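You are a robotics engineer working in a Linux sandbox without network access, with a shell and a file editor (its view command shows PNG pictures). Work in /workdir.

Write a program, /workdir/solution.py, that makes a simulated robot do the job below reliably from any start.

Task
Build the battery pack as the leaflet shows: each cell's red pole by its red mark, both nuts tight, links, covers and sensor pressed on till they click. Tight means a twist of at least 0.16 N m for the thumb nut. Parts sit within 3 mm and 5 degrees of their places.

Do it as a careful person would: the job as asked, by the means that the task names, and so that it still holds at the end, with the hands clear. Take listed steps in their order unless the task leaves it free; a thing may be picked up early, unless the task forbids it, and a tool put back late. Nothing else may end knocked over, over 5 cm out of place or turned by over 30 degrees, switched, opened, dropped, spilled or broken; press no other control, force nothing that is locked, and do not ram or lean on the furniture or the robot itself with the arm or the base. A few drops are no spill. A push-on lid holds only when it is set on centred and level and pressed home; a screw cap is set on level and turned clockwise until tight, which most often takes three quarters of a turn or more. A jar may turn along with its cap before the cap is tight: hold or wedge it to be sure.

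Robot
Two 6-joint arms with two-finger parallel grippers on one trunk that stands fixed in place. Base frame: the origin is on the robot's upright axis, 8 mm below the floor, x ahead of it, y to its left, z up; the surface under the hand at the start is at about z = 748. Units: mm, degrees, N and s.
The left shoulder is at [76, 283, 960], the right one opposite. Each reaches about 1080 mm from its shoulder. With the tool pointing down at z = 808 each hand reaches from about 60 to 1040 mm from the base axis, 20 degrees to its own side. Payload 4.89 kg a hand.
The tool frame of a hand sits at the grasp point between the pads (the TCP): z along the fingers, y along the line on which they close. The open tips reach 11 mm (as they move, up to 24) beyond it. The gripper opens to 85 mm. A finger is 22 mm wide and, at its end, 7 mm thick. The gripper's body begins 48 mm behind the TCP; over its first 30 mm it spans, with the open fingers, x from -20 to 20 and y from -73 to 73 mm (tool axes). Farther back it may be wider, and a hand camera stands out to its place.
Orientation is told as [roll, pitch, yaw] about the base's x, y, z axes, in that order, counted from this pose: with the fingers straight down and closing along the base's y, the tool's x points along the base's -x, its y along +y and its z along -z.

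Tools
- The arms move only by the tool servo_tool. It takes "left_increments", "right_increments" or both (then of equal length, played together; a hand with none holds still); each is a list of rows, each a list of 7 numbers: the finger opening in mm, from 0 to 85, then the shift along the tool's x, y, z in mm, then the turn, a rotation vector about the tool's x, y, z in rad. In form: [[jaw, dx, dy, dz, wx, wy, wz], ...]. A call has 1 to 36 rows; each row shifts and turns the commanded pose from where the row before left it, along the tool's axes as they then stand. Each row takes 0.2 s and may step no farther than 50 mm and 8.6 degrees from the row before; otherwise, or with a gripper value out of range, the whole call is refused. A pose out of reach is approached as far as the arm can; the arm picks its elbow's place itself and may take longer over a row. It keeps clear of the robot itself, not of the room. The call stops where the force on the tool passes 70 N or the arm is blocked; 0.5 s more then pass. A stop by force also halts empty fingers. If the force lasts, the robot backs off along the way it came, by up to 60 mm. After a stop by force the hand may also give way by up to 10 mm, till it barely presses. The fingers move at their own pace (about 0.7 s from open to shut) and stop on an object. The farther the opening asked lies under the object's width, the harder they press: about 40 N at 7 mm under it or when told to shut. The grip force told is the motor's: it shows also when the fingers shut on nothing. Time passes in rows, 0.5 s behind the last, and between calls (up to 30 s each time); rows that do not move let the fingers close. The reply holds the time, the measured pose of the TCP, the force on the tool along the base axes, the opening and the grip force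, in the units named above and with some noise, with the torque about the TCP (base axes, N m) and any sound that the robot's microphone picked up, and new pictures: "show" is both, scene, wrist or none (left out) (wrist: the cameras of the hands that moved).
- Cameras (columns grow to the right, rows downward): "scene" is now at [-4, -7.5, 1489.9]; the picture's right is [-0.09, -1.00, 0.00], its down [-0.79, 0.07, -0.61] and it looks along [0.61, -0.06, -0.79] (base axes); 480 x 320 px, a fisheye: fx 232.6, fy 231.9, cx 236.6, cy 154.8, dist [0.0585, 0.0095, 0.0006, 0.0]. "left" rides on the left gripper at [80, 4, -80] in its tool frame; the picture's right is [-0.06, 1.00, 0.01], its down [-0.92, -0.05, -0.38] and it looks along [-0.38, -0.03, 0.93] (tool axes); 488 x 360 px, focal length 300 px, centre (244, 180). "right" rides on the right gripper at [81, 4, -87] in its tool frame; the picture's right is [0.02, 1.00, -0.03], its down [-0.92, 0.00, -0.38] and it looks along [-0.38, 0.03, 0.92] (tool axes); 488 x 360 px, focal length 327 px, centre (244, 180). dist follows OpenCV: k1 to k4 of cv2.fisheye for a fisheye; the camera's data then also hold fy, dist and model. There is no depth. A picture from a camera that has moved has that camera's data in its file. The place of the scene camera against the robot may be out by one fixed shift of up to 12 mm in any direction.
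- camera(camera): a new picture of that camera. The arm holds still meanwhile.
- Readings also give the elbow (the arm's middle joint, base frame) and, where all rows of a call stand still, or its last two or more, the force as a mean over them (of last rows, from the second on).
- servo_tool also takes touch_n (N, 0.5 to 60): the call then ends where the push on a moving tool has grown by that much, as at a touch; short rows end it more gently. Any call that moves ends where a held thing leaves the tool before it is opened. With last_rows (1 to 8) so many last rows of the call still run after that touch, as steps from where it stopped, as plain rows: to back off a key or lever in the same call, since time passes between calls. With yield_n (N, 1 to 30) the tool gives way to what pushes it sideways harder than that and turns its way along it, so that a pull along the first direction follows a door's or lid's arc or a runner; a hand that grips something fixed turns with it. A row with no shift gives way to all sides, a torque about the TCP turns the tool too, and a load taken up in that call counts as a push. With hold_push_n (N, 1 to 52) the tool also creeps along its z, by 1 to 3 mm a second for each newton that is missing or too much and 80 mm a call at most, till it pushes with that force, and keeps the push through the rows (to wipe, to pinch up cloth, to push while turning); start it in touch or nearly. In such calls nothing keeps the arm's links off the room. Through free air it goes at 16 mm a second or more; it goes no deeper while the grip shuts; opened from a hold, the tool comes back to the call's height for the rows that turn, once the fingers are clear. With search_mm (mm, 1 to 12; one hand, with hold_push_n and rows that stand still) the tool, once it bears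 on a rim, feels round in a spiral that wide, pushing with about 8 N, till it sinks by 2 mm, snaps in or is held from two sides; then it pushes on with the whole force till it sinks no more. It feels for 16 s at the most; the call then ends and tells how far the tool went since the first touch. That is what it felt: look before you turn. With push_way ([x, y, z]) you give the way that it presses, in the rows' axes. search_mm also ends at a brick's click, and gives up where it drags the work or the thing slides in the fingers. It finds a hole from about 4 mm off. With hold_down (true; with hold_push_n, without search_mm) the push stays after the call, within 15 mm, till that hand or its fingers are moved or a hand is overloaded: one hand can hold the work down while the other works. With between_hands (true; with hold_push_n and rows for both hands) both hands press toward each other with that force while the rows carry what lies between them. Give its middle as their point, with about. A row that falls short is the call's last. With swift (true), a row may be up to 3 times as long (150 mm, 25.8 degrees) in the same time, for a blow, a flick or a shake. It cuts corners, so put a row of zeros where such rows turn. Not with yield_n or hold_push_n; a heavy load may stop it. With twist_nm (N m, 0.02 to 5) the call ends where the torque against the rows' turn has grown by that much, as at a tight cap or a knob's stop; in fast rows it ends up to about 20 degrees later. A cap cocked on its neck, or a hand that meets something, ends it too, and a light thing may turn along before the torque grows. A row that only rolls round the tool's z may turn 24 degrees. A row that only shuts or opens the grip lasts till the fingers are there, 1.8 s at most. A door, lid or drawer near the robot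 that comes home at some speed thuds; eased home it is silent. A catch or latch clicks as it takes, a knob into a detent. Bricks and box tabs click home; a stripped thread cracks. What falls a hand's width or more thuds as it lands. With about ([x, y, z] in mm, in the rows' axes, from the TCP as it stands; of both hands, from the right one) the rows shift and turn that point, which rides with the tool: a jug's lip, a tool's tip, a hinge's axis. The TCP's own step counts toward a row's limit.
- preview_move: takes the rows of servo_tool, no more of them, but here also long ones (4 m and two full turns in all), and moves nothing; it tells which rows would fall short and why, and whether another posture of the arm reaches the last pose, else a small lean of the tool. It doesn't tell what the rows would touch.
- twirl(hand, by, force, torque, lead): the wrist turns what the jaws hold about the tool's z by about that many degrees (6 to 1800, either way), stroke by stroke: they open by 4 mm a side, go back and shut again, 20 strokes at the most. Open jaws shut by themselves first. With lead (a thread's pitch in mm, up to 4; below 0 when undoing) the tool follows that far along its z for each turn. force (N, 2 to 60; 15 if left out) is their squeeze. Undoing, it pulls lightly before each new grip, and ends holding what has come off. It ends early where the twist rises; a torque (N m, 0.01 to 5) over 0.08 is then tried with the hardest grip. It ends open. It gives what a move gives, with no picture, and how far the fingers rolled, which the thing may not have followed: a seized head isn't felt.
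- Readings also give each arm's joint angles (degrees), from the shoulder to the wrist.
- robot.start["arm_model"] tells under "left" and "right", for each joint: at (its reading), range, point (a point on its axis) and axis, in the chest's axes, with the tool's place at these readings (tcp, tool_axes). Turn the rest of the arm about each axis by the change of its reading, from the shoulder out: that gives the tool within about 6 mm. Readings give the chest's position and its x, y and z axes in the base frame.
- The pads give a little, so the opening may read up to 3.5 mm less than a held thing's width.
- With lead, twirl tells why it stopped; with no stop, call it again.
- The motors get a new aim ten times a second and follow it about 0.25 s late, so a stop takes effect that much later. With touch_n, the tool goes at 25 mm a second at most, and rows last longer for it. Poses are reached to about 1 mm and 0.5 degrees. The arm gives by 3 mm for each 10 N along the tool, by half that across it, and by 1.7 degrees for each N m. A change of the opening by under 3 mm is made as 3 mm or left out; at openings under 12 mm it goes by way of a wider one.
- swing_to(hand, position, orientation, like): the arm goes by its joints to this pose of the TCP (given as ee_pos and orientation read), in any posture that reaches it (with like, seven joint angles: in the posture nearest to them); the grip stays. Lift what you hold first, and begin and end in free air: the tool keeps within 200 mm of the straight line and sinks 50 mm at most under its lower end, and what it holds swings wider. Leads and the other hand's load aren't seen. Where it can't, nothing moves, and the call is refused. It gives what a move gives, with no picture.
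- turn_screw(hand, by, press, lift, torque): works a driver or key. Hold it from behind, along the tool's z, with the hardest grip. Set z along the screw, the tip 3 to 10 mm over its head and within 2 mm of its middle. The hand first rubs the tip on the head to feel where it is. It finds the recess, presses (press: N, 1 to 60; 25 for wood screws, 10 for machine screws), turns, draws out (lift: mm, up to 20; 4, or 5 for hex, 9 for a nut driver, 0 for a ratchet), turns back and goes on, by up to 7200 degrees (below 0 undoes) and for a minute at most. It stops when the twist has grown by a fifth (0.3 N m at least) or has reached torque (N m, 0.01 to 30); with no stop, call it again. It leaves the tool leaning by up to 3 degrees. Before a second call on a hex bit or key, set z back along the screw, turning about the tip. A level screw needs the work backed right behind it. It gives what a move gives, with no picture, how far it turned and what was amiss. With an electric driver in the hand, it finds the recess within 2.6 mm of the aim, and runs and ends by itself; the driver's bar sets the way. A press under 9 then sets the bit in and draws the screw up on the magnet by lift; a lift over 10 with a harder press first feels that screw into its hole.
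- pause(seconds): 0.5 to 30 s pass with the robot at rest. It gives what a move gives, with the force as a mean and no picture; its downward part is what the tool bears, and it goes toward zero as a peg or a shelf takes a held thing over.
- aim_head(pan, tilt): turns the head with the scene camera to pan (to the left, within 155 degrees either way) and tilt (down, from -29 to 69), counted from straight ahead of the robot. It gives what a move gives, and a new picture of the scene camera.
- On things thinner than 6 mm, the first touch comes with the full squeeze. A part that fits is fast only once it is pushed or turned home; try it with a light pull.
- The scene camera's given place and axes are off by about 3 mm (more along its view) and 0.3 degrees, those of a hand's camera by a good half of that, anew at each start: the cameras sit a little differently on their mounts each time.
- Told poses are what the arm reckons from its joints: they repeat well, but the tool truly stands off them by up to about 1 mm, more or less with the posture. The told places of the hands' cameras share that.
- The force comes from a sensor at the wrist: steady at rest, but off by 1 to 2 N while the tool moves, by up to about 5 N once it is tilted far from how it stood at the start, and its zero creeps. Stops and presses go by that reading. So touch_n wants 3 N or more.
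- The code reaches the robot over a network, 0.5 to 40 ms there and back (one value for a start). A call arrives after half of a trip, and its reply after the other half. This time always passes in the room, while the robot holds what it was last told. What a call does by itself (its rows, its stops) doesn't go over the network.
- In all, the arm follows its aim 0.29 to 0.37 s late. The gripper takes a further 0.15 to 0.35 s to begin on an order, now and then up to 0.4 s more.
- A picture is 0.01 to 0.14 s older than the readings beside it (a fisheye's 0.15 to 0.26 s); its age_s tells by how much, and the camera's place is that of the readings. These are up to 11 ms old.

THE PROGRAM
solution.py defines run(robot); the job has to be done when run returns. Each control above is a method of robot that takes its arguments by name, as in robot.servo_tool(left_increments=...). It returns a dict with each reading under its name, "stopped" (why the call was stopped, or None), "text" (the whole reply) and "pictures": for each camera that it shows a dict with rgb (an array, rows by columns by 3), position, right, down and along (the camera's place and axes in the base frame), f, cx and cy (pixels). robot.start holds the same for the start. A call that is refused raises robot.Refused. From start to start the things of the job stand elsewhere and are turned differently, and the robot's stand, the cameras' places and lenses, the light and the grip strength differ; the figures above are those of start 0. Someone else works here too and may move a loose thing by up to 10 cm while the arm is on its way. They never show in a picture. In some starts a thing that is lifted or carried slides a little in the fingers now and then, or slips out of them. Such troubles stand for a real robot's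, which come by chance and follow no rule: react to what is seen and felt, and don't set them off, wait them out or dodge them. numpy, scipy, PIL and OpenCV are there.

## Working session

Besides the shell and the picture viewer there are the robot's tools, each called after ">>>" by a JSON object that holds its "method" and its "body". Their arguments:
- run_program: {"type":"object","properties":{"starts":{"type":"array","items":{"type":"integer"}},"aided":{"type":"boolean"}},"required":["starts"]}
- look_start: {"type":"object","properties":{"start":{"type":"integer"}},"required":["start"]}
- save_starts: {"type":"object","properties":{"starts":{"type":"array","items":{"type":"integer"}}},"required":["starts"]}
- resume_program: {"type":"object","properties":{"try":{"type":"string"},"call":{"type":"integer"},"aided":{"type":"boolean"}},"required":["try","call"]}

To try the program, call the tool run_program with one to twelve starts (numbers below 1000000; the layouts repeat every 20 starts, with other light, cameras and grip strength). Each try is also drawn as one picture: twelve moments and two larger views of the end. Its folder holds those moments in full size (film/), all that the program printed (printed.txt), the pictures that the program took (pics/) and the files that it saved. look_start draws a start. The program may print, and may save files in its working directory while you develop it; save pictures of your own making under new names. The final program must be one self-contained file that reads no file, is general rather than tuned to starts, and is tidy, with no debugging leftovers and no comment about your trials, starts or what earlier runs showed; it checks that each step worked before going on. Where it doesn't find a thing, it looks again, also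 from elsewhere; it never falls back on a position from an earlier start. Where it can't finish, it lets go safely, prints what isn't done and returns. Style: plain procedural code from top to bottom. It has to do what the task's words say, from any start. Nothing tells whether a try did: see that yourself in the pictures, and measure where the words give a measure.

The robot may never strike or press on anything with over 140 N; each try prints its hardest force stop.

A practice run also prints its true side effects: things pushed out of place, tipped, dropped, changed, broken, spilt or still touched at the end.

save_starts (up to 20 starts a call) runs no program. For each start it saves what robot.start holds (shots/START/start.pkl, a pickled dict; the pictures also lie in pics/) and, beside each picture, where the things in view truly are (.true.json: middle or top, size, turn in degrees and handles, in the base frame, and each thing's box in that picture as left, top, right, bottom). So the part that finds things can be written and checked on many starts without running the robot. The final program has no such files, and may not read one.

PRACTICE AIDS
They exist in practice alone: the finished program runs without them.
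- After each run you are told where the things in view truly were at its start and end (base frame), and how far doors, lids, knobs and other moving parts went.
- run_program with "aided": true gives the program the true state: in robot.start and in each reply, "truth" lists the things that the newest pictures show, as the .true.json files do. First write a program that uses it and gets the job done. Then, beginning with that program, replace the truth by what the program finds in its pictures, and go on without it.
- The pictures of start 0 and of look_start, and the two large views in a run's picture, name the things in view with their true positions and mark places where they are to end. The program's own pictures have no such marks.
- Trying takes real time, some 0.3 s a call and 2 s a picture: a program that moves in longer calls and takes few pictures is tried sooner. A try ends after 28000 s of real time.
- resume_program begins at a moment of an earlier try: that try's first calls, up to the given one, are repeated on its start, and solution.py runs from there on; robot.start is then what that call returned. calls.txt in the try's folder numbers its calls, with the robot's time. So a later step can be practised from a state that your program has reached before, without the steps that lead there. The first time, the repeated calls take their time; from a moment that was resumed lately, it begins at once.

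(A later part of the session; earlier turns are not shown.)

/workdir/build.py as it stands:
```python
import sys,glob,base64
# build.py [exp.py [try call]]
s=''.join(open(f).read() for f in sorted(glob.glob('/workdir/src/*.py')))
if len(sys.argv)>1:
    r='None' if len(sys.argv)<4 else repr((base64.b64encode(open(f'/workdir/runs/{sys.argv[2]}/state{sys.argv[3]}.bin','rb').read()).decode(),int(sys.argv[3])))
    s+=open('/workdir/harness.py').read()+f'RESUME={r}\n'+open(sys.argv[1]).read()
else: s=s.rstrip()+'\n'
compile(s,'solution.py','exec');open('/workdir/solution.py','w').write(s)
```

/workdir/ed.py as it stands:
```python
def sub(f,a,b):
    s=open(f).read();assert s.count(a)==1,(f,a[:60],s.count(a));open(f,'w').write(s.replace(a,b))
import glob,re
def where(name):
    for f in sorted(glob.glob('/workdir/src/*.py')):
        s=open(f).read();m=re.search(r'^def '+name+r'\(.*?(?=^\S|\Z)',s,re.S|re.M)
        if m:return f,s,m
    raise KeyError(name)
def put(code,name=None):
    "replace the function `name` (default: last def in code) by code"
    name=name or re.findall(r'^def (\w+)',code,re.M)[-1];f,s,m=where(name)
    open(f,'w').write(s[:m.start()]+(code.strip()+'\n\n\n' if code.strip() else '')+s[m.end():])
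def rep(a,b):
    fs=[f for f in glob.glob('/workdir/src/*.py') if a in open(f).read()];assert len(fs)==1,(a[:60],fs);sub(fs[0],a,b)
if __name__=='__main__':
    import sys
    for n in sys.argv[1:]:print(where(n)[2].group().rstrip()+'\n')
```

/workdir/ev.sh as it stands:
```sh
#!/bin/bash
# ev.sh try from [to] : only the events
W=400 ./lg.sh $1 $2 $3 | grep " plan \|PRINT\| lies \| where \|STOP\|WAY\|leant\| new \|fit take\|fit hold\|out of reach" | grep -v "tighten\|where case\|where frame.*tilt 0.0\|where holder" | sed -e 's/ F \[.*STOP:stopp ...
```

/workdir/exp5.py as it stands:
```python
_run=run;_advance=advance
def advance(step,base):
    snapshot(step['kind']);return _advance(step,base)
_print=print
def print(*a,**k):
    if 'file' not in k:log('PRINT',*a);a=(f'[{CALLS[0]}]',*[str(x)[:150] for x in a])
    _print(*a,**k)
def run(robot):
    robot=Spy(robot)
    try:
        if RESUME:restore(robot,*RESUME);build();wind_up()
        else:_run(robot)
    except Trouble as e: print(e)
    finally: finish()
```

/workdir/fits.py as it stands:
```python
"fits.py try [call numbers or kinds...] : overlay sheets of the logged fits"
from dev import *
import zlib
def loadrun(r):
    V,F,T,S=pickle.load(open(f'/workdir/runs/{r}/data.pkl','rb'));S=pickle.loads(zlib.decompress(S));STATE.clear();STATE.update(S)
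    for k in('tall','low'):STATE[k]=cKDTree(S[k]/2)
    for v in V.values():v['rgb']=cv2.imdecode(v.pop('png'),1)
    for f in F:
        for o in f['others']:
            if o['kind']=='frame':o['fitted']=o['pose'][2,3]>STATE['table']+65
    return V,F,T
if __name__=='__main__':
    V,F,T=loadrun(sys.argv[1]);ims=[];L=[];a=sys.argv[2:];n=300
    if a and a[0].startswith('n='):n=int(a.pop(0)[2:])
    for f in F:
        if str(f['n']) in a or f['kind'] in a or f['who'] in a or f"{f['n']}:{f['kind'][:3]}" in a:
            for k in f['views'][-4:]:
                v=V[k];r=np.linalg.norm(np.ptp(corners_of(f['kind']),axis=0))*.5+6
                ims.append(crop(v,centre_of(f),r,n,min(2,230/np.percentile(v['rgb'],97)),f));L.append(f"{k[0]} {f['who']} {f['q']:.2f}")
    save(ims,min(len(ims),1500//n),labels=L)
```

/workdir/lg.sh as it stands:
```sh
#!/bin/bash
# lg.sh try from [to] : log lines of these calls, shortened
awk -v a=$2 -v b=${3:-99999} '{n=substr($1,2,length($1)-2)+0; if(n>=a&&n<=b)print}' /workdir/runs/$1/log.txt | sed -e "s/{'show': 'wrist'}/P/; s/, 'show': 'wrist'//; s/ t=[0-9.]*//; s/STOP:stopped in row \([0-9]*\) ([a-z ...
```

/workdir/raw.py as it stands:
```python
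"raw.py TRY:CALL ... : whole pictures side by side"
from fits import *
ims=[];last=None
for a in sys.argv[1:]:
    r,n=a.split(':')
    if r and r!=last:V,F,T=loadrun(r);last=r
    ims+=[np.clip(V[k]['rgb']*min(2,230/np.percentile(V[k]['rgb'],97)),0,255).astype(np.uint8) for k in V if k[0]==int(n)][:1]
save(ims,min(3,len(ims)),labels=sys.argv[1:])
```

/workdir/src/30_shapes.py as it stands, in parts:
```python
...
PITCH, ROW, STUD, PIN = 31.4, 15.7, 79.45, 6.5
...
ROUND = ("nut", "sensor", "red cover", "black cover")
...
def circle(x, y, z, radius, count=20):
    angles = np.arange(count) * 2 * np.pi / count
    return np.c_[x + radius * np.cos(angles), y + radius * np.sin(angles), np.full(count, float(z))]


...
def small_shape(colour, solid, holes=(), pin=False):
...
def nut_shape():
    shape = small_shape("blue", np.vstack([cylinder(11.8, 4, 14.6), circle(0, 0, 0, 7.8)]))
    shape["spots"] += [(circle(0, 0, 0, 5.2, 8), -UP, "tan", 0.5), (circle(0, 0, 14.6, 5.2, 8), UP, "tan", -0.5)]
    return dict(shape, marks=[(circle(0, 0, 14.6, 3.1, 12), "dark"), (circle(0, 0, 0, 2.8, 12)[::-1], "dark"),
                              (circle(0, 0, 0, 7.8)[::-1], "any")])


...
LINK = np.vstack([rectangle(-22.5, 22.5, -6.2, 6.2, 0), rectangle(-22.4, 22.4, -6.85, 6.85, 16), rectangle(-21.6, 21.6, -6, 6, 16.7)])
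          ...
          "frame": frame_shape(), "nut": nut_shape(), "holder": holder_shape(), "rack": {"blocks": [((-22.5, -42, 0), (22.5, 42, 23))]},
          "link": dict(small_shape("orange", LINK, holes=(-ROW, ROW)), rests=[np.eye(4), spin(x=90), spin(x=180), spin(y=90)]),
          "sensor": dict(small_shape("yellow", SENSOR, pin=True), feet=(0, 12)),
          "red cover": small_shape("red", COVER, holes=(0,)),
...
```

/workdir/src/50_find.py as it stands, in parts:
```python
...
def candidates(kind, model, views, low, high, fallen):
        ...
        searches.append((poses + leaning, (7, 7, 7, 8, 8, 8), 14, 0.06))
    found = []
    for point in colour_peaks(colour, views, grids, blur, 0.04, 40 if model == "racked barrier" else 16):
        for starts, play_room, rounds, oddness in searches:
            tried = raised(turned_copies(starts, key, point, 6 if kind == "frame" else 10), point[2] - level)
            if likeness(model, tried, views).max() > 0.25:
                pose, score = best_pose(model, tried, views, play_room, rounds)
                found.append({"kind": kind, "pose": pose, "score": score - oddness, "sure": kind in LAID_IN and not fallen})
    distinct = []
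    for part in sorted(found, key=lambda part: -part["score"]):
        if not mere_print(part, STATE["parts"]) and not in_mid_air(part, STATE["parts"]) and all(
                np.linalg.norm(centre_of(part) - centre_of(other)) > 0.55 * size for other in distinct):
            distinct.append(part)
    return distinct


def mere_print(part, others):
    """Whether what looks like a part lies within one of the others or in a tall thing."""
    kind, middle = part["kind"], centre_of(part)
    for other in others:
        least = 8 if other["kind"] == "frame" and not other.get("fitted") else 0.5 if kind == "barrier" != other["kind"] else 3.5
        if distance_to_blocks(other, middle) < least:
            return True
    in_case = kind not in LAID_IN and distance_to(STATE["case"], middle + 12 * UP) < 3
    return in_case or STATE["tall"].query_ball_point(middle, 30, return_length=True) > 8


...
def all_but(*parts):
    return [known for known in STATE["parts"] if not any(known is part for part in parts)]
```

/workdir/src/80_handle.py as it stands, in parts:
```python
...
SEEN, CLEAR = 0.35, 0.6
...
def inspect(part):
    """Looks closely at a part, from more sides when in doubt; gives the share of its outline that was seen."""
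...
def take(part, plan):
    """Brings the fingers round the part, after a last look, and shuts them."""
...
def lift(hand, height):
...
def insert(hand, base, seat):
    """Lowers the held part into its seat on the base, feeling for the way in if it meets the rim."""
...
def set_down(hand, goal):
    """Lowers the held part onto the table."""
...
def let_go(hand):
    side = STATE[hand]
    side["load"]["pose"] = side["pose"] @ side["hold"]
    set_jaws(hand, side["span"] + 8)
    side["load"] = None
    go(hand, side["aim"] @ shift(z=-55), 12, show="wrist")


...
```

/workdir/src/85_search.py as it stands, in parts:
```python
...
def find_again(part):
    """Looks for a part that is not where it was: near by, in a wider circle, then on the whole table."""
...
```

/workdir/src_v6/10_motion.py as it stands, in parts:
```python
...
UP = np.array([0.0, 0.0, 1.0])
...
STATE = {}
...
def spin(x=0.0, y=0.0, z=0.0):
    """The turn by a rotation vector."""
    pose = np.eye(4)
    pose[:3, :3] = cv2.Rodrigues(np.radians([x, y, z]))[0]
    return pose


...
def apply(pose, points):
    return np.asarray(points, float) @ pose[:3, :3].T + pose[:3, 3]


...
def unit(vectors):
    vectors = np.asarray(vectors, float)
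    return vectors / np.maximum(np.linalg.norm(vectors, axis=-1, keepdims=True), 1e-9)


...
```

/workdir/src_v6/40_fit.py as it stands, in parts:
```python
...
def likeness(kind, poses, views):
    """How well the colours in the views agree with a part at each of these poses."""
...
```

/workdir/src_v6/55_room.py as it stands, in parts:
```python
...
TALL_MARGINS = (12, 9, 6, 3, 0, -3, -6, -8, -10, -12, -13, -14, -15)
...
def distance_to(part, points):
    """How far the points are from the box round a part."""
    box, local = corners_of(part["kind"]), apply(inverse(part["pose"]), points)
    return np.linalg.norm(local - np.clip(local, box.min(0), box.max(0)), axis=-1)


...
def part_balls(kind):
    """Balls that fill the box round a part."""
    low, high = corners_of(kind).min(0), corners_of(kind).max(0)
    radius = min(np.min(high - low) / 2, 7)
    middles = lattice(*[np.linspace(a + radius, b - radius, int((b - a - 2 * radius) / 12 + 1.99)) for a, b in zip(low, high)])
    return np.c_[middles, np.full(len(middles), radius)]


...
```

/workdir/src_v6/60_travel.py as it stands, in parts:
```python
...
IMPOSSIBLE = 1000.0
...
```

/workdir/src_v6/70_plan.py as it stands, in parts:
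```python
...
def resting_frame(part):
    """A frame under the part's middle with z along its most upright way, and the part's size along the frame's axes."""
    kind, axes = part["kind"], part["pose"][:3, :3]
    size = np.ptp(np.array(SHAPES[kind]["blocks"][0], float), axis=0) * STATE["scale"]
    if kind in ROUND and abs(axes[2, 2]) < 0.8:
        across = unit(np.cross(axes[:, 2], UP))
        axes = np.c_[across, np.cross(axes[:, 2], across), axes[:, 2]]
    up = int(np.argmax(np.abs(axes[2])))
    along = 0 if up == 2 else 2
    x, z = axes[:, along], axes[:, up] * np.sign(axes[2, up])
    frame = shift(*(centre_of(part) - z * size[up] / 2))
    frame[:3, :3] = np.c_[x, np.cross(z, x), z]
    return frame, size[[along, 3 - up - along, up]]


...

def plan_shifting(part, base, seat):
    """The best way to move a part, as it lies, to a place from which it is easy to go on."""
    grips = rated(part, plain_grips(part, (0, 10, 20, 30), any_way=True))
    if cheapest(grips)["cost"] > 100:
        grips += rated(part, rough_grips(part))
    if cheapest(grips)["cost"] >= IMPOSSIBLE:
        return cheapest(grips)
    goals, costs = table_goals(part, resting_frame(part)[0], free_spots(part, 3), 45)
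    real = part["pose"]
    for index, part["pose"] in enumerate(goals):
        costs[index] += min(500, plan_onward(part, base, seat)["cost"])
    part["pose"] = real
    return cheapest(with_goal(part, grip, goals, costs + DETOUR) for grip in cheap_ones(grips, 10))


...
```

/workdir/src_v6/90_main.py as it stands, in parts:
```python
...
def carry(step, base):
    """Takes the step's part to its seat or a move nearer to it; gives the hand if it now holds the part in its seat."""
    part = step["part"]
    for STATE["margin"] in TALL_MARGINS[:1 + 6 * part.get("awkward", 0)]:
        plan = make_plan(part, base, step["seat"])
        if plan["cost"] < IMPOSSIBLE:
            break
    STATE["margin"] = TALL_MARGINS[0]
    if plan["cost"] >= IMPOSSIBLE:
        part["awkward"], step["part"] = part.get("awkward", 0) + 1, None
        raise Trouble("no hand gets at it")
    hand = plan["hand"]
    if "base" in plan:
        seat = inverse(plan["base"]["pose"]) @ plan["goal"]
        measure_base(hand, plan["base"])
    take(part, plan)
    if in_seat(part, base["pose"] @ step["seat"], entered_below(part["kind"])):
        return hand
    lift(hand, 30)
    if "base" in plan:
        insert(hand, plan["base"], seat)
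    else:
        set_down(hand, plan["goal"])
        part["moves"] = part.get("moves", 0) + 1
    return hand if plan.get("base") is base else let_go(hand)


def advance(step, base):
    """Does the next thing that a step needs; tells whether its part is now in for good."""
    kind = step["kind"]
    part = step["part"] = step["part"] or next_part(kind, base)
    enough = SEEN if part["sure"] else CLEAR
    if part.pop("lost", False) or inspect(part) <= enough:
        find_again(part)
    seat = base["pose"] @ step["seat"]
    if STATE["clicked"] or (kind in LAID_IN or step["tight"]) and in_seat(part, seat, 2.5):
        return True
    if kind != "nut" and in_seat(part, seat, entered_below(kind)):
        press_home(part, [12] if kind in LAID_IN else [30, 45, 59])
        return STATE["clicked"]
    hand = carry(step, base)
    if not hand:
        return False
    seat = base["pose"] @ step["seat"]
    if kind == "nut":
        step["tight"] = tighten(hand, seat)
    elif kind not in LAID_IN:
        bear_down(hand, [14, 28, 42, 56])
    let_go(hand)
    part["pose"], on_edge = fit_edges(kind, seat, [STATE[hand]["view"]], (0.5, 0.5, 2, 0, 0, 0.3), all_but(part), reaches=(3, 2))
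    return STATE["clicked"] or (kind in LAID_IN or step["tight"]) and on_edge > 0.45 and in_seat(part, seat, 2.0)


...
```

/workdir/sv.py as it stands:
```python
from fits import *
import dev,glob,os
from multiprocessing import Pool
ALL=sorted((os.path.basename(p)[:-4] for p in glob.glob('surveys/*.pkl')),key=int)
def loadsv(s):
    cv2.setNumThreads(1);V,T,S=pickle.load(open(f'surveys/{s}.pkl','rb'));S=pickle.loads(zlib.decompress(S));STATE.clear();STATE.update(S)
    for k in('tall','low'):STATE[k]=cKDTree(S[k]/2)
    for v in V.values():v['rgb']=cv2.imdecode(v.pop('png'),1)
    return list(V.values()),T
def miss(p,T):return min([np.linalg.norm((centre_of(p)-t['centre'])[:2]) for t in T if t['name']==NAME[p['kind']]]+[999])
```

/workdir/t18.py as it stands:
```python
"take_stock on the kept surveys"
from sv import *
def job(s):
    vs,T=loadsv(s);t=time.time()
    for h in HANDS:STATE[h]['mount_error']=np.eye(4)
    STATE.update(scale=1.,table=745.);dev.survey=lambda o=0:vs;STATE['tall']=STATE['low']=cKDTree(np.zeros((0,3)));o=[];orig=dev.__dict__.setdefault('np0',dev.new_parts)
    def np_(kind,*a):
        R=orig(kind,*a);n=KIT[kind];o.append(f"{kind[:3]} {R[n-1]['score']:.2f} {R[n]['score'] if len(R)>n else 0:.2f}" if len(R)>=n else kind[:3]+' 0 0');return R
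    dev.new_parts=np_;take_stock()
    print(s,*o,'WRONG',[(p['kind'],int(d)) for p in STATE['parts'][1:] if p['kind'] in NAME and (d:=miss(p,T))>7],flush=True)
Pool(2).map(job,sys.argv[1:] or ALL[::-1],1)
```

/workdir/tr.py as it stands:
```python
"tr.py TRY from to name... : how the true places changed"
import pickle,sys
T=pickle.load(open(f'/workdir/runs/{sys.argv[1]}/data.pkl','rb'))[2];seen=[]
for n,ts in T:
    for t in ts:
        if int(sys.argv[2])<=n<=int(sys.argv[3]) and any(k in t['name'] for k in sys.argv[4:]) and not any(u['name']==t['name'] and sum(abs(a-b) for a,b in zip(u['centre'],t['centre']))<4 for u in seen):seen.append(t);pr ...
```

View /workdir/v/a.jpg

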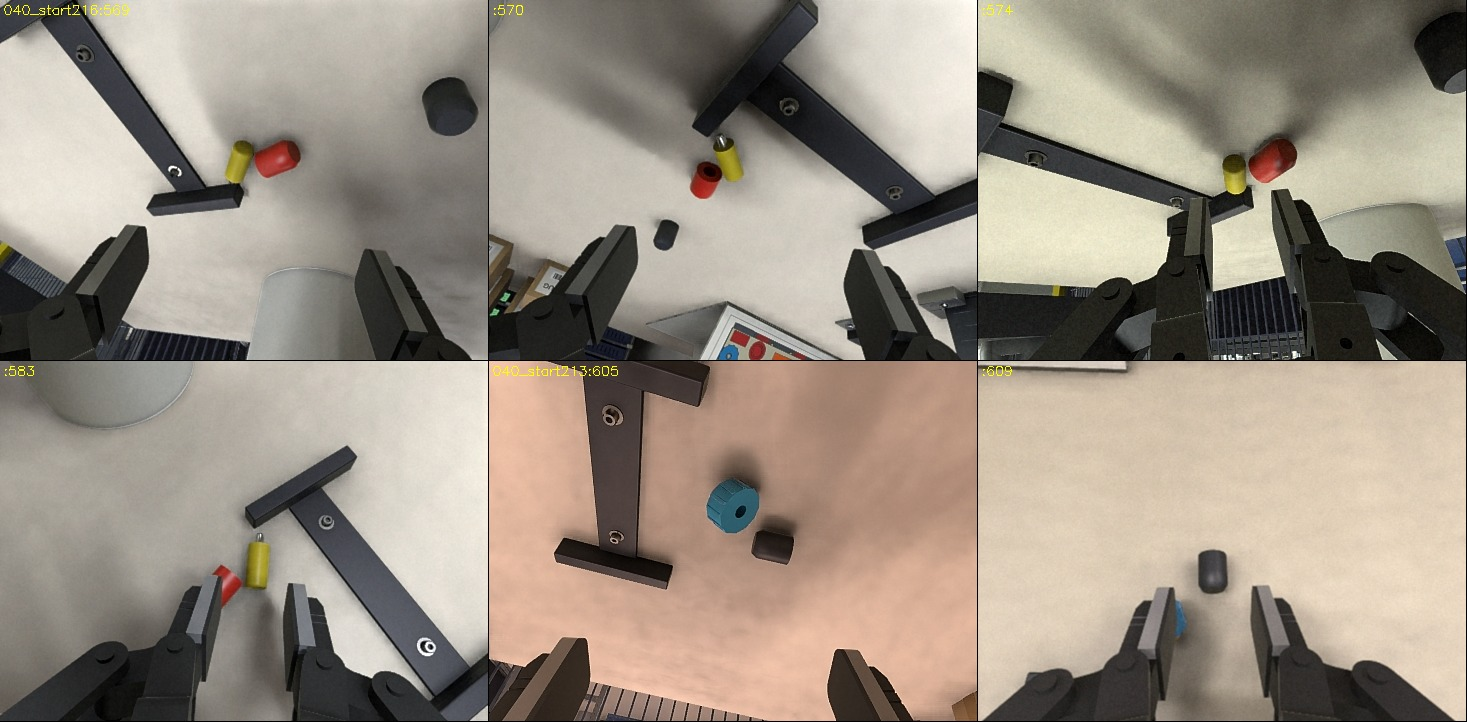

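```bash
cd /workdir && export OMP_NUM_THREADS=1 OPENBLAS_NUM_THREADS=1 && cat > /tmp/e.py <<'EOF'
import sys;sys.path.insert(0,'/workdir')
from ed import *
rep('''    return dict(shape, marks=[(circle(0, 0, 14.6, 3.1, 12), "dark"), (circle(0, 0, 0, 2.8, 12)[::-1], "dark"),
                              (circle(0, 0, 0, 7.8)[::-1], "any")])''','''    marks = [(circle(0, 0, 14.6, 3.1, 12), "dark"), (circle(0, 0, 0, 2.8, 12)[::-1], "dark"), (circle(0, 0, 0, 7.8)[::-1], "any")]
    return dict(shape, marks=marks, rests=[*shape["rests"], spin(x=47)])''')
rep('''    if kind in ROUND and abs(axes[2, 2]) < 0.8:
        across = unit(np.cross(axes[:, 2], UP))
        axes = np.c_[across, np.cross(axes[:, 2], across), axes[:, 2]]
    up = int(np.argmax(np.abs(axes[2])))
''','''    up = int(np.argmax(np.abs(axes[2])))
    if kind in ROUND and abs(axes[2, 2]) < 0.8:
        across = unit(np.cross(axes[:, 2], UP))
        axes, up = np.c_[across, np.cross(axes[:, 2], across), axes[:, 2]], 1
''')
rep('''    distinct = []
''','''    distinct, others = [], [other for other in STATE["parts"] if not (fallen and has_gone(other, views))]
''')
rep('if not mere_print(part, STATE["parts"]) and','if not mere_print(part, others) and')
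rep('''def mere_print(''','''def has_gone(part, views):
    """Whether a small loose part no longer shows at its place."""
    return part["kind"] in (*ROUND, "link") and not part.get("fitted") and likeness(part["kind"], part["pose"][None], views)[0] < 0.3


def mere_print(''')
s=open('src/85_search.py').read()
open('src/85_search.py','w').write(s+'''def locate(part):
    enough = SEEN if part["sure"] else CLEAR
    if part.pop("lost", False) or inspect(part) <= enough:
        find_again(part)


def crowds(other, part):
    points = apply(part["pose"], part_balls(part["kind"])[:, :3])
    return other["kind"] in (*ROUND, "link", "cell") and not other.get("fitted") and distance_to(other, points).min() < 35


def make_room(part):
    """Moves aside a loose part that lies close by; tells whether there is more room now."""
    for other in [other for other in all_but(part) if crowds(other, part)]:
        locate(other)
        if not crowds(other, part):
            return True
        plan = plan_shifting(other)
        if plan["cost"] < IMPOSSIBLE:
            take(other, plan)
            lift(plan["hand"], 30)
            set_down(plan["hand"], plan["goal"])
            let_go(plan["hand"])
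            return True
    return False


''')
rep('''    enough = SEEN if part["sure"] else CLEAR
    if part.pop("lost", False) or inspect(part) <= enough:
        find_again(part)
    seat''','''    locate(part)
    seat''')
rep('''    STATE["margin"] = TALL_MARGINS[0]
    if plan''','''    STATE["margin"] = TALL_MARGINS[0]
    if (plan["cost"] >= IMPOSSIBLE or len(STATE["failed"]) > 1) and make_room(part):
        return None
    if plan''')
rep('def plan_shifting(part, base, seat):','def plan_shifting(part, base=None, seat=None):')
rep('''enumerate(goals):
        costs[index]''','''enumerate(goals if base else []):
        costs[index]''')
EOF
python /tmp/e.py; python build.py exp5.py; ./ev.sh 040_start219 140 200 | cut -c1-150; ./ev.sh 040_start219 668 735 | cut -c1-150; ./ev.sh 040_start207 420 436 | cut -c1-150;./ev.sh 040_start207 742 756 | cut -c1-150
```

```text
[140] fit hold barrier 0.55 at [ 478.12 -111.96 839.89]
[143] fit hold barrier 0.64 at [ 475.56 -112.77 840.26]
[148] fit hold barrier 0.64 at [ 478.32 -111.32 840.24]
[151] fit hold barrier 0.72 at [ 476.17 -112.28 840.16]
[151] PRINT barrier: it does not go into its seat
[154] fit hold barrier 0.80 at [562.63 102.31 770.58]
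[160] where barrier 0.93 at [565.12 101.74 738.04] yaw 138.0 tilt 89.9
[160] plan barrier left lean 56 fuss 0 cost 48 case [ 477.82 -111.79 806.43]
[163] fit take barrier 0.69 at [564.88 101.73 738.03] yaw 138.0 tilt 89.9
[167] fit hold barrier 0.71 at [ 479.53 -104.22 859.73]
[173] fit hold barrier 0.57 at [ 481.77 -102.66 840.44]
[176] fit hold barrier 0.57 at [ 480.27 -104.09 840.11]
[182] fit hold barrier 0.57 at [ 480.77 -103.44 840.34]
[185] fit hold barrier 0.65 at [ 476.76 -105.44 840.34]
[189] fit hold barrier 0.64 at [ 481.85 -102.49 840.73]
[192] fit hold barrier 0.64 at [ 481.28 -102.26 840.43]
[192] PRINT barrier: it does not go into its seat
[195] fit hold barrier 0.80 at [564.54 101.47 770.9 ]
[668] PRINT DROP red cover [ 40. -5. 146.]
[668] PRINT red cover: it has slipped out of the fingers
[675] new red cover [493 -92 828]2.24 [ 550 -120 747]0.44 [ 497 -145 742]0.42 [377 -91 741]0.39
[677] lies red cover 0.80 lead 0.51 at [493.3 -90.8 837.36] z axis [-0. -0. -1.]
[677] plan red cover left lean 55 fuss 60 cost 346 table [400. 3.28 754.54]
[679] fit take red cover 0.83 at [493.58 -91.21 837.37] yaw -23.4 tilt 180.0
[681] PRINT red cover: the fingers met something on their way to it
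[684] where red cover 0.84 at [493.1 -91.14 837.3 ] yaw -23.4 tilt 180.0
[684] plan red cover left lean 31 fuss 51 cost 408 table [400. 3.28 754.54]
[685] fit take red cover 0.75 at [493.11 -90.97 837.3 ] yaw -23.4 tilt 180.0
[687] PRINT red cover: the fingers met something on their way to it
[689] where red cover 0.76 at [493.24 -91.01 837.58] yaw -23.2 tilt 180.0
[689] plan red cover right lean 37 fuss 54 cost 438 table [400. 3.28 754.54]
[691] fit take red cover 0.40 at [493.65 -91.85 837.5 ] yaw -23.2 tilt 180.0
[696] PRINT red cover: it does not come free
[699] where red cover 0.67 at [494.5 -89.39 836.45] yaw -43.4 tilt 174.6
[699] plan red cover right lean 40 fuss 42 cost 492 table [ 400. -236.72 754.54]
[700] fit take red cover 0.45 at [494.62 -89.6 836.48] yaw -43.4 tilt 174.6
[702] PRINT red cover: the fingers met something on their way to it
[705] where red cover 0.65 at [494.41 -89.42 836.44] yaw -43.6 tilt 174.6
[705] plan red cover right lean 38 fuss 54 cost 487 table [ 400. -236.72 754.54]
[706] fit take red cover 0.75 at [494.86 -88.92 836.45] yaw -43.6 tilt 174.6
[711] PRINT red cover: it does not come free
[715] where red cover 0.44 at [492.38 -88.63 836.4 ] yaw -63.7 tilt 167.8
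[715] lies red cover 0.67 lead 0.55 at [492.77 -88.66 836.49] z axis [-0. -0. -1.]
[715] plan red cover right lean 25 fuss 49 cost 637 table [ 400. -236.72 754.54]
[716] fit take red cover 0.62 at [493.01 -88.59 836.49] yaw -52.4 tilt 180.0
[718] PRINT red cover: the fingers met something on their way to it
[721] where red cover 0.72 at [492.96 -88.57 836.38] yaw -52.6 tilt 180.0
[721] plan red cover right lean 51 fuss 57 cost 644 table [ 400. -236.72 754.54]
[722] fit take red cover 0.75 at [493.21 -89.36 836.39] yaw -52.6 tilt 180.0
[726] fit hold red cover 0.64 at [ 400.56 -236.67 784.81]
[733] where red cover 0.84 at [ 400.55 -233.07 754.25] yaw -135.1 tilt 179.8
[733] plan red cover right lean 56 fuss 0 cost 128 table [ 400. -246.35 745.64]
[734] fit take red cover 0.92 at [ 399.93 -232.77 754.27] yaw -135.1 tilt 179.8
[423] new nut [683 -43 744]1.97
[426] lies nut 0.79 lead 0.69 at [677.77 -47.57 742.49] z axis [0.73 0.68 0. ]
[426] plan nut right lean 33 fuss 41 cost 300 table [540. 16.39 743.89]
[427] fit take nut 0.61 at [678.05 -47.23 742.5 ] yaw 133.1 tilt 90.0
[429] PRINT nut: the fingers stand 0.0 mm apart,which does not fit the part
[431] build>free_hands r 8 [674.9,-56.7,787.5] STOP 3 (right hand): the held thing left the tool; the commanded pose is now the 
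[434] lies nut 0.77 lead 0.64 at [677.48 -34.2 742.72] z axis [0.93 0.36 0. ]
[434] plan nut right lean 31 fuss 42 cost 365 table [544.89 4.58 743.89]
[435] fit take nut 0.48 at [678.07 -33.83 742.72] yaw 111.2 tilt 90.0
[743] lies red cover 0.95 lead 0.35 at [ 705.05 -212.34 739.52] z axis [0.73 0.69 0. ]
[743] plan red cover right lean 39 fuss 0 cost 47 frame [660.82 21.23 813.41]
[746] fit take red cover 0.79 at [ 705.28 -212.48 739.51] yaw 133.5 tilt 90.0
[749] carry>lift r 9 {'touch_n': 5} [723.3,-195.5,784.5] STOP 7 (right hand): the held thing left the tool; the commanded pose is 
[749] PRINT red cover: the fingers stand 0.0 mm apart,which does not fit the part
[753] lies red cover 0.92 lead 0.44 at [ 708.88 -206.05 739.66] z axis [ 0.69 0.73 -0. ]
[753] plan red cover right lean 39 fuss 0 cost 47 frame [660.56 21.2 812.94]
[756] fit take red cover 0.74 at [ 708.98 -206.54 739.66] yaw 136.7 tilt 90.0
```

```bash
cd /workdir && W=170 ./lg.sh 040_start219 100 215 | grep "case\|DROP" | cut -c1-160; python tr.py 040_start219 0 300 case; cat t18.out | wc -l
```

```text
[102] plan barrier left lean 0 fuss 0 cost 1 case [ 476.51 -112.27 744.74]
[104] where case on_edge 0.80 moved [ 0.65 0.05 -0.03] at [503.48 -96.45 735.23] yaw -148.8 tilt 0.0
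[112] PRINT DROP barrier [-229. -136. 191.]
[121] plan barrier left lean 56 fuss 0 cost 48 case [ 477.24 -112.35 806.27]
[123] where case on_edge 0.79 moved [0.15 0.11 0.16] at [503.63 -96.34 735.39] yaw -148.8 tilt 0.0
[128] fit insert case on_edge 0.89 moved [0.45 0.42 0. ] [ 0. 0. -0.06] at [504.08 -95.92 735.39] yaw -148.9 tilt 0.0
[160] plan barrier left lean 56 fuss 0 cost 48 case [ 477.82 -111.79 806.43]
[162] where case on_edge 0.75 moved [ 4.01 6.97 -0.26] at [508.09 -88.94 735.13] yaw -151.7 tilt 0.0
[167] fit insert case on_edge 0.87 moved [0.12 0.23 0.01] [ 0. 0. -0.07] at [508.21 -88.72 735.14] yaw -151.8 tilt 0.0
[202] plan barrier left lean 56 fuss 0 cost 49 case [ 481.17 -103.23 806.18]
[204] where case on_edge 0.78 moved [-4.37 4.49 -0.04] at [503.84 -84.23 735.1 ] yaw -154.2 tilt 0.0
[209] fit insert case on_edge 0.83 moved [0.2 0.24 0.01] [ 0. 0. -0.03] at [504.04 -83.99 735.11] yaw -154.2 tilt 0.0
25 pack case [503.0, -95.0, 780.0] -149.0 0
141 pack case [504.0, -91.0, 780.0] -152.0 0
149 pack case [509.0, -88.0, 780.0] -152.0 0
183 pack case [506.0, -84.0, 780.0] -154.0 0
4
```

```bash
cd /workdir && W=250 ./lg.sh 040_start219 95 215 | grep "take>set_jaws\| lies \|where barrier" | sed 's/ F .* w / w /' | cut -c1-160; python tr.py 040_start219 113 215 barrier | tail -22; python raw.py 040_start219:134 :140 :167 :173 :182 :209
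```

```text
[102] where barrier on_edge 0.86 moved [ 1.31 0.82 -0.95] at [678.94 222.25 739.08] yaw 86.8 tilt 0.2
[108] take>set_jaws l 2 [679.0,221.5,805.7] w 3.3 78.9 
[121] lies barrier on_edge 0.90 lead 0.60 at [564.48 101.54 737.88] z axis [-0.71 0.7 0. ]
[126] take>set_jaws l 2 [563.6,102.2,755.9] w 57.8 83.9 
[160] where barrier on_edge 0.93 moved [ 0.87 -0.68 0.96] at [565.12 101.74 738.04] yaw 138.0 tilt 89.9
[165] take>set_jaws l 2 [565.4,101.5,756.3] w 57.8 83.7 
[202] where barrier on_edge 0.85 moved [ 0.06 -0.48 0.29] at [565.01 100.98 738.3 ] yaw 0.5 tilt 90.2
[207] take>set_jaws l 2 [564.3,101.6,756.5] w 57.8 83.9 
130 heat barrier [479.0, -111.0, 809.0] -149.0 180
132 heat barrier [503.0, -92.0, 776.0] -150.0 180
132 heat barrier [530.0, -77.0, 776.0] -150.0 0
143 heat barrier [476.0, -112.0, 809.0] -149.0 180
149 heat barrier [509.0, -88.0, 776.0] -152.0 180
149 heat barrier [536.0, -73.0, 776.0] -152.0 0
153 heat barrier [479.0, -111.0, 854.0] -149.0 180
154 heat barrier [541.0, 124.0, 771.0] 146.0 89
155 heat barrier [542.0, 124.0, 746.0] 146.0 89
167 heat barrier [481.0, -103.0, 829.0] -152.0 180
168 heat barrier [482.0, -102.0, 814.0] -152.0 180
172 heat barrier [482.0, -102.0, 809.0] -152.0 180
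174 heat barrier [508.0, -85.0, 776.0] -152.0 180
183 heat barrier [480.0, -105.0, 809.0] -151.0 179
183 heat barrier [533.0, -70.0, 776.0] -154.0 0
190 heat barrier [505.0, -84.0, 776.0] -154.0 180
194 heat barrier [482.0, -102.0, 854.0] -152.0 180
195 heat barrier [543.0, 123.0, 770.0] 69.0 90
209 heat barrier [476.0, -97.0, 829.0] -154.0 179
210 heat barrier [477.0, -96.0, 814.0] -154.0 180
211 heat barrier [478.0, -96.0, 809.0] -154.0 180
213 heat barrier [476.0, -96.0, 776.0] -155.0 179
```

View /workdir/v/a.jpg

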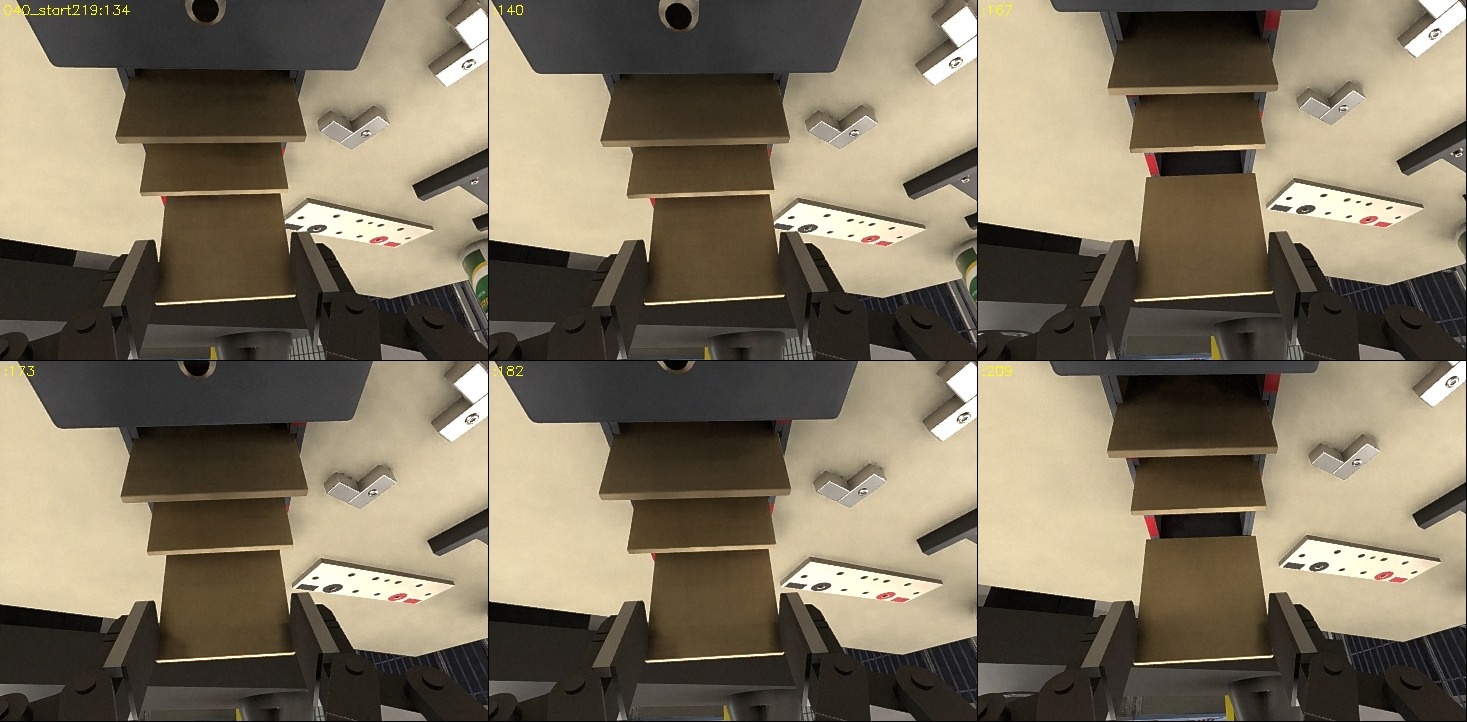

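```bash
cd /workdir; cat t18.out | cut -c1-200; grep "snapshot sensor" runs/040_start216/log.txt | head -3; grep "snapshot nut" runs/040_start213/log.txt
```

```text
219 cel 1.67 0.77 bar 2.47 1.45 fra 1.99 0.92 lin 1.43 1.42 nut 2.38 0.00 hol 2.75 2.08 sen 1.91 0.68 red 2.40 0.43 bla 2.28 1.49 WRONG [('link', 9)]
218 cel 1.89 0.80 bar 2.62 1.48 fra 2.03 0.99 lin 1.61 1.46 nut 2.57 0.00 hol 2.89 2.13 sen 2.49 0.89 red 2.47 0.00 bla 2.44 1.45 WRONG [('link', 11)]
216 cel 1.97 0.69 bar 2.43 1.64 fra 2.04 0.98 lin 2.17 1.60 nut 2.44 0.00 hol 2.87 2.12 sen 2.45 0.92 red 2.41 0.68 bla 2.41 1.43 WRONG []
213 cel 1.87 0.64 bar 2.57 1.73 fra 2.02 1.03 lin 2.19 1.61 nut 2.23 0.00 hol 2.78 2.05 sen 2.47 1.25 red 2.55 0.77 bla 2.43 1.49 WRONG []
210 cel 1.84 0.75 bar 2.50 1.52 fra 2.02 1.09 lin 2.16 1.14 nut 2.49 0.00 hol 2.79 2.04 sen 2.21 0.00 red 2.30 0.75 bla 2.36 1.59 WRONG []
207 cel 1.55 0.72 bar 2.38 1.44 fra 1.92 0.98 lin 2.55 1.48 nut 2.29 0.78 hol 2.78 2.06 sen 2.17 1.13 red 2.29 0.70 bla 2.31 1.55 WRONG []
[540] === snapshot sensor
[559] === snapshot sensor
[576] === snapshot sensor
[275] === snapshot nut
[337] === snapshot nut
[350] === snapshot nut
[385] === snapshot nut
```

```bash
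cd /workdir && export OMP_NUM_THREADS=1 OPENBLAS_NUM_THREADS=1 && pkill -f t18.py; grep -h "\] *new link" runs/040*/log.txt | awk '$1=="[24]"||$1=="[25]"||$1=="[23]"' | cut -c1-130; cat > /tmp/e.py <<'EOF'
import sys;sys.path.insert(0,'/workdir')
from ed import *
rep('''          "link": dict(small_shape("orange", LINK, holes=(-ROW, ROW)), rests=[np.eye(4), spin(x=90), spin(x=180), spin(y=90)]),
''','''          "link": dict(small_shape("orange", LINK, holes=(-ROW, ROW)), key=("orange", (0, 0, 8), 8.5),
                       rests=[np.eye(4), spin(x=90), spin(x=180), spin(y=90)]),
''')
sub('t18.py',"    STATE.update(scale","    tl=STATE['tall'].data,STATE['low'].data;dev.tall_things=lambda v:tl[0];dev.low_things=lambda v:tl[1]\n    STATE.update(scale")
EOF
python /tmp/e.py; python build.py exp5.py 040_start216 559; nohup python t18.py > t18.out 2>&1 &
```

```text
[24]   new link [ 840 -164  755]2.55 [ 844 -289  753]2.50 [ 861 -351  755]2.42 [ 829 -164  768]1.55 [ 862 -337  769]1.22
[24]   new link [ 790 -503  749]2.29 [ 868 -379  750]2.23 [ 864 -286  749]1.92 [ 857 -377  763]1.24 [ 791 -489  767]1.08
[24]   new link [800 -94 740]2.51 [ 826 -150  741]2.51 [ 745 -144  740]2.19 [ 817 -141  755]1.46 [ 789 -100  754]1.37
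[25]   new link [ 844 -199  750]2.33 [917 -94 750]2.28 [ 929 -418  750]2.23 [ 832 -203  765]1.40 [ 760 -430  767]1.04
[24]   new link [ 652 -474  742]2.41 [ 791 -223  745]2.19 [ 840 -214  745]2.18 [ 830 -206  758]1.61 [ 558 -274  752]0.83
[24]   new link [ 815 -189  757]2.44 [ 816 -321  757]2.20 [802 -73 756]2.18 [ 802 -191  773]1.61 [ 694 -233  772]0.79
[25]   new link [ 692 -168  759]2.69 [ 696 -346  758]2.62 [ 686 -339  772]1.61 [ 685 -157  771]1.46 [ 701 -230  772]1.45
[24]   new link [738 -86 744]2.53 [ 682 -459  745]2.08 [ 681 -449  754]1.43 [ 610 -233  755]1.43 [ 631 -227  753]1.40
```

>>> {"method": "resume_program", "body": {"try": "040_start216", "call": 559, "aided": true}}

```text
start 216: the program ran to its end; ended at 2714 s after 103 calls; force stops 0; side effects: none; picture: runs/041_start216/film.png
truly, at the start (base frame, mm): prismatic cell middle [468.0, 224.0, 792.0], turned -69.0 degrees; prismatic cell middle [495.0, 345.0, 792.0], turned 163.0 degrees; prismatic cell middle [599.0, 320.0, 792.0], turned -107.0 degrees; prismatic cell middle [547.0, 437.0, 792.0], turned 126.0 degrees; heat barrier middle [708.0, 389.0, 783.0], turned -86.0 degrees; heat barrier middle [711.0, 345.0, 783.0], turned -86.0 degrees; heat barrier middle [714.0, 300.0, 783.0], turned -86.0 degrees; top frame middle [543.0, -158.0, 750.0], turned -93.0 degrees; thumb nut middle [706.0, -15.0, 754.0], turned -90.0 degrees; thumb nut middle [626.0, -85.0, 754.0], turned 10.0 degrees; cell link middle [800.0, -73.0, 754.0], turned -87.0 degrees; cell link middle [814.0, -189.0, 754.0], turned -171.0 degrees; cell link middle [816.0, -321.0, 754.0], turned -122.0 degrees; pole cover middle [779.0, -231.0, 757.0], turned -53.0 degrees; pole cover middle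 [696.0, -231.0, 755.0], turned 18.0 degrees; temperature sensor middle [688.0, -100.0, 753.0], turned -111.0 degrees
truly, at the end (base frame, mm): prismatic cell middle [623.0, 106.0, 796.0], turned -86.0 degrees; prismatic cell middle [626.0, 74.0, 796.0], turned 94.0 degrees; prismatic cell middle [628.0, 42.0, 796.0], turned -86.0 degrees; prismatic cell middle [631.0, 11.0, 796.0], turned 94.0 degrees; top frame middle [627.0, 58.0, 829.0], turned -86.0 degrees; thumb nut middle [620.0, 137.0, 840.0], turned -131.0 degrees; thumb nut middle [633.0, -22.0, 840.0], turned -31.0 degrees; cell link middle [641.0, 91.0, 841.0], turned 95.0 degrees; cell link middle [645.0, 28.0, 841.0], turned 94.0 degrees; cell link middle [612.0, 57.0, 841.0], turned 95.0 degrees; pole cover middle [608.0, 104.0, 842.0], turned 101.0 degrees; pole cover middle [615.0, 10.0, 842.0], turned -59.0 degrees; temperature sensor middle [643.0, 59.0, 841.0], turned -157.0 degrees
[580] sensor: the fingers met something on their way to it
[588] sensor: the fingers met something on their way to it
[662] the pack is built
```

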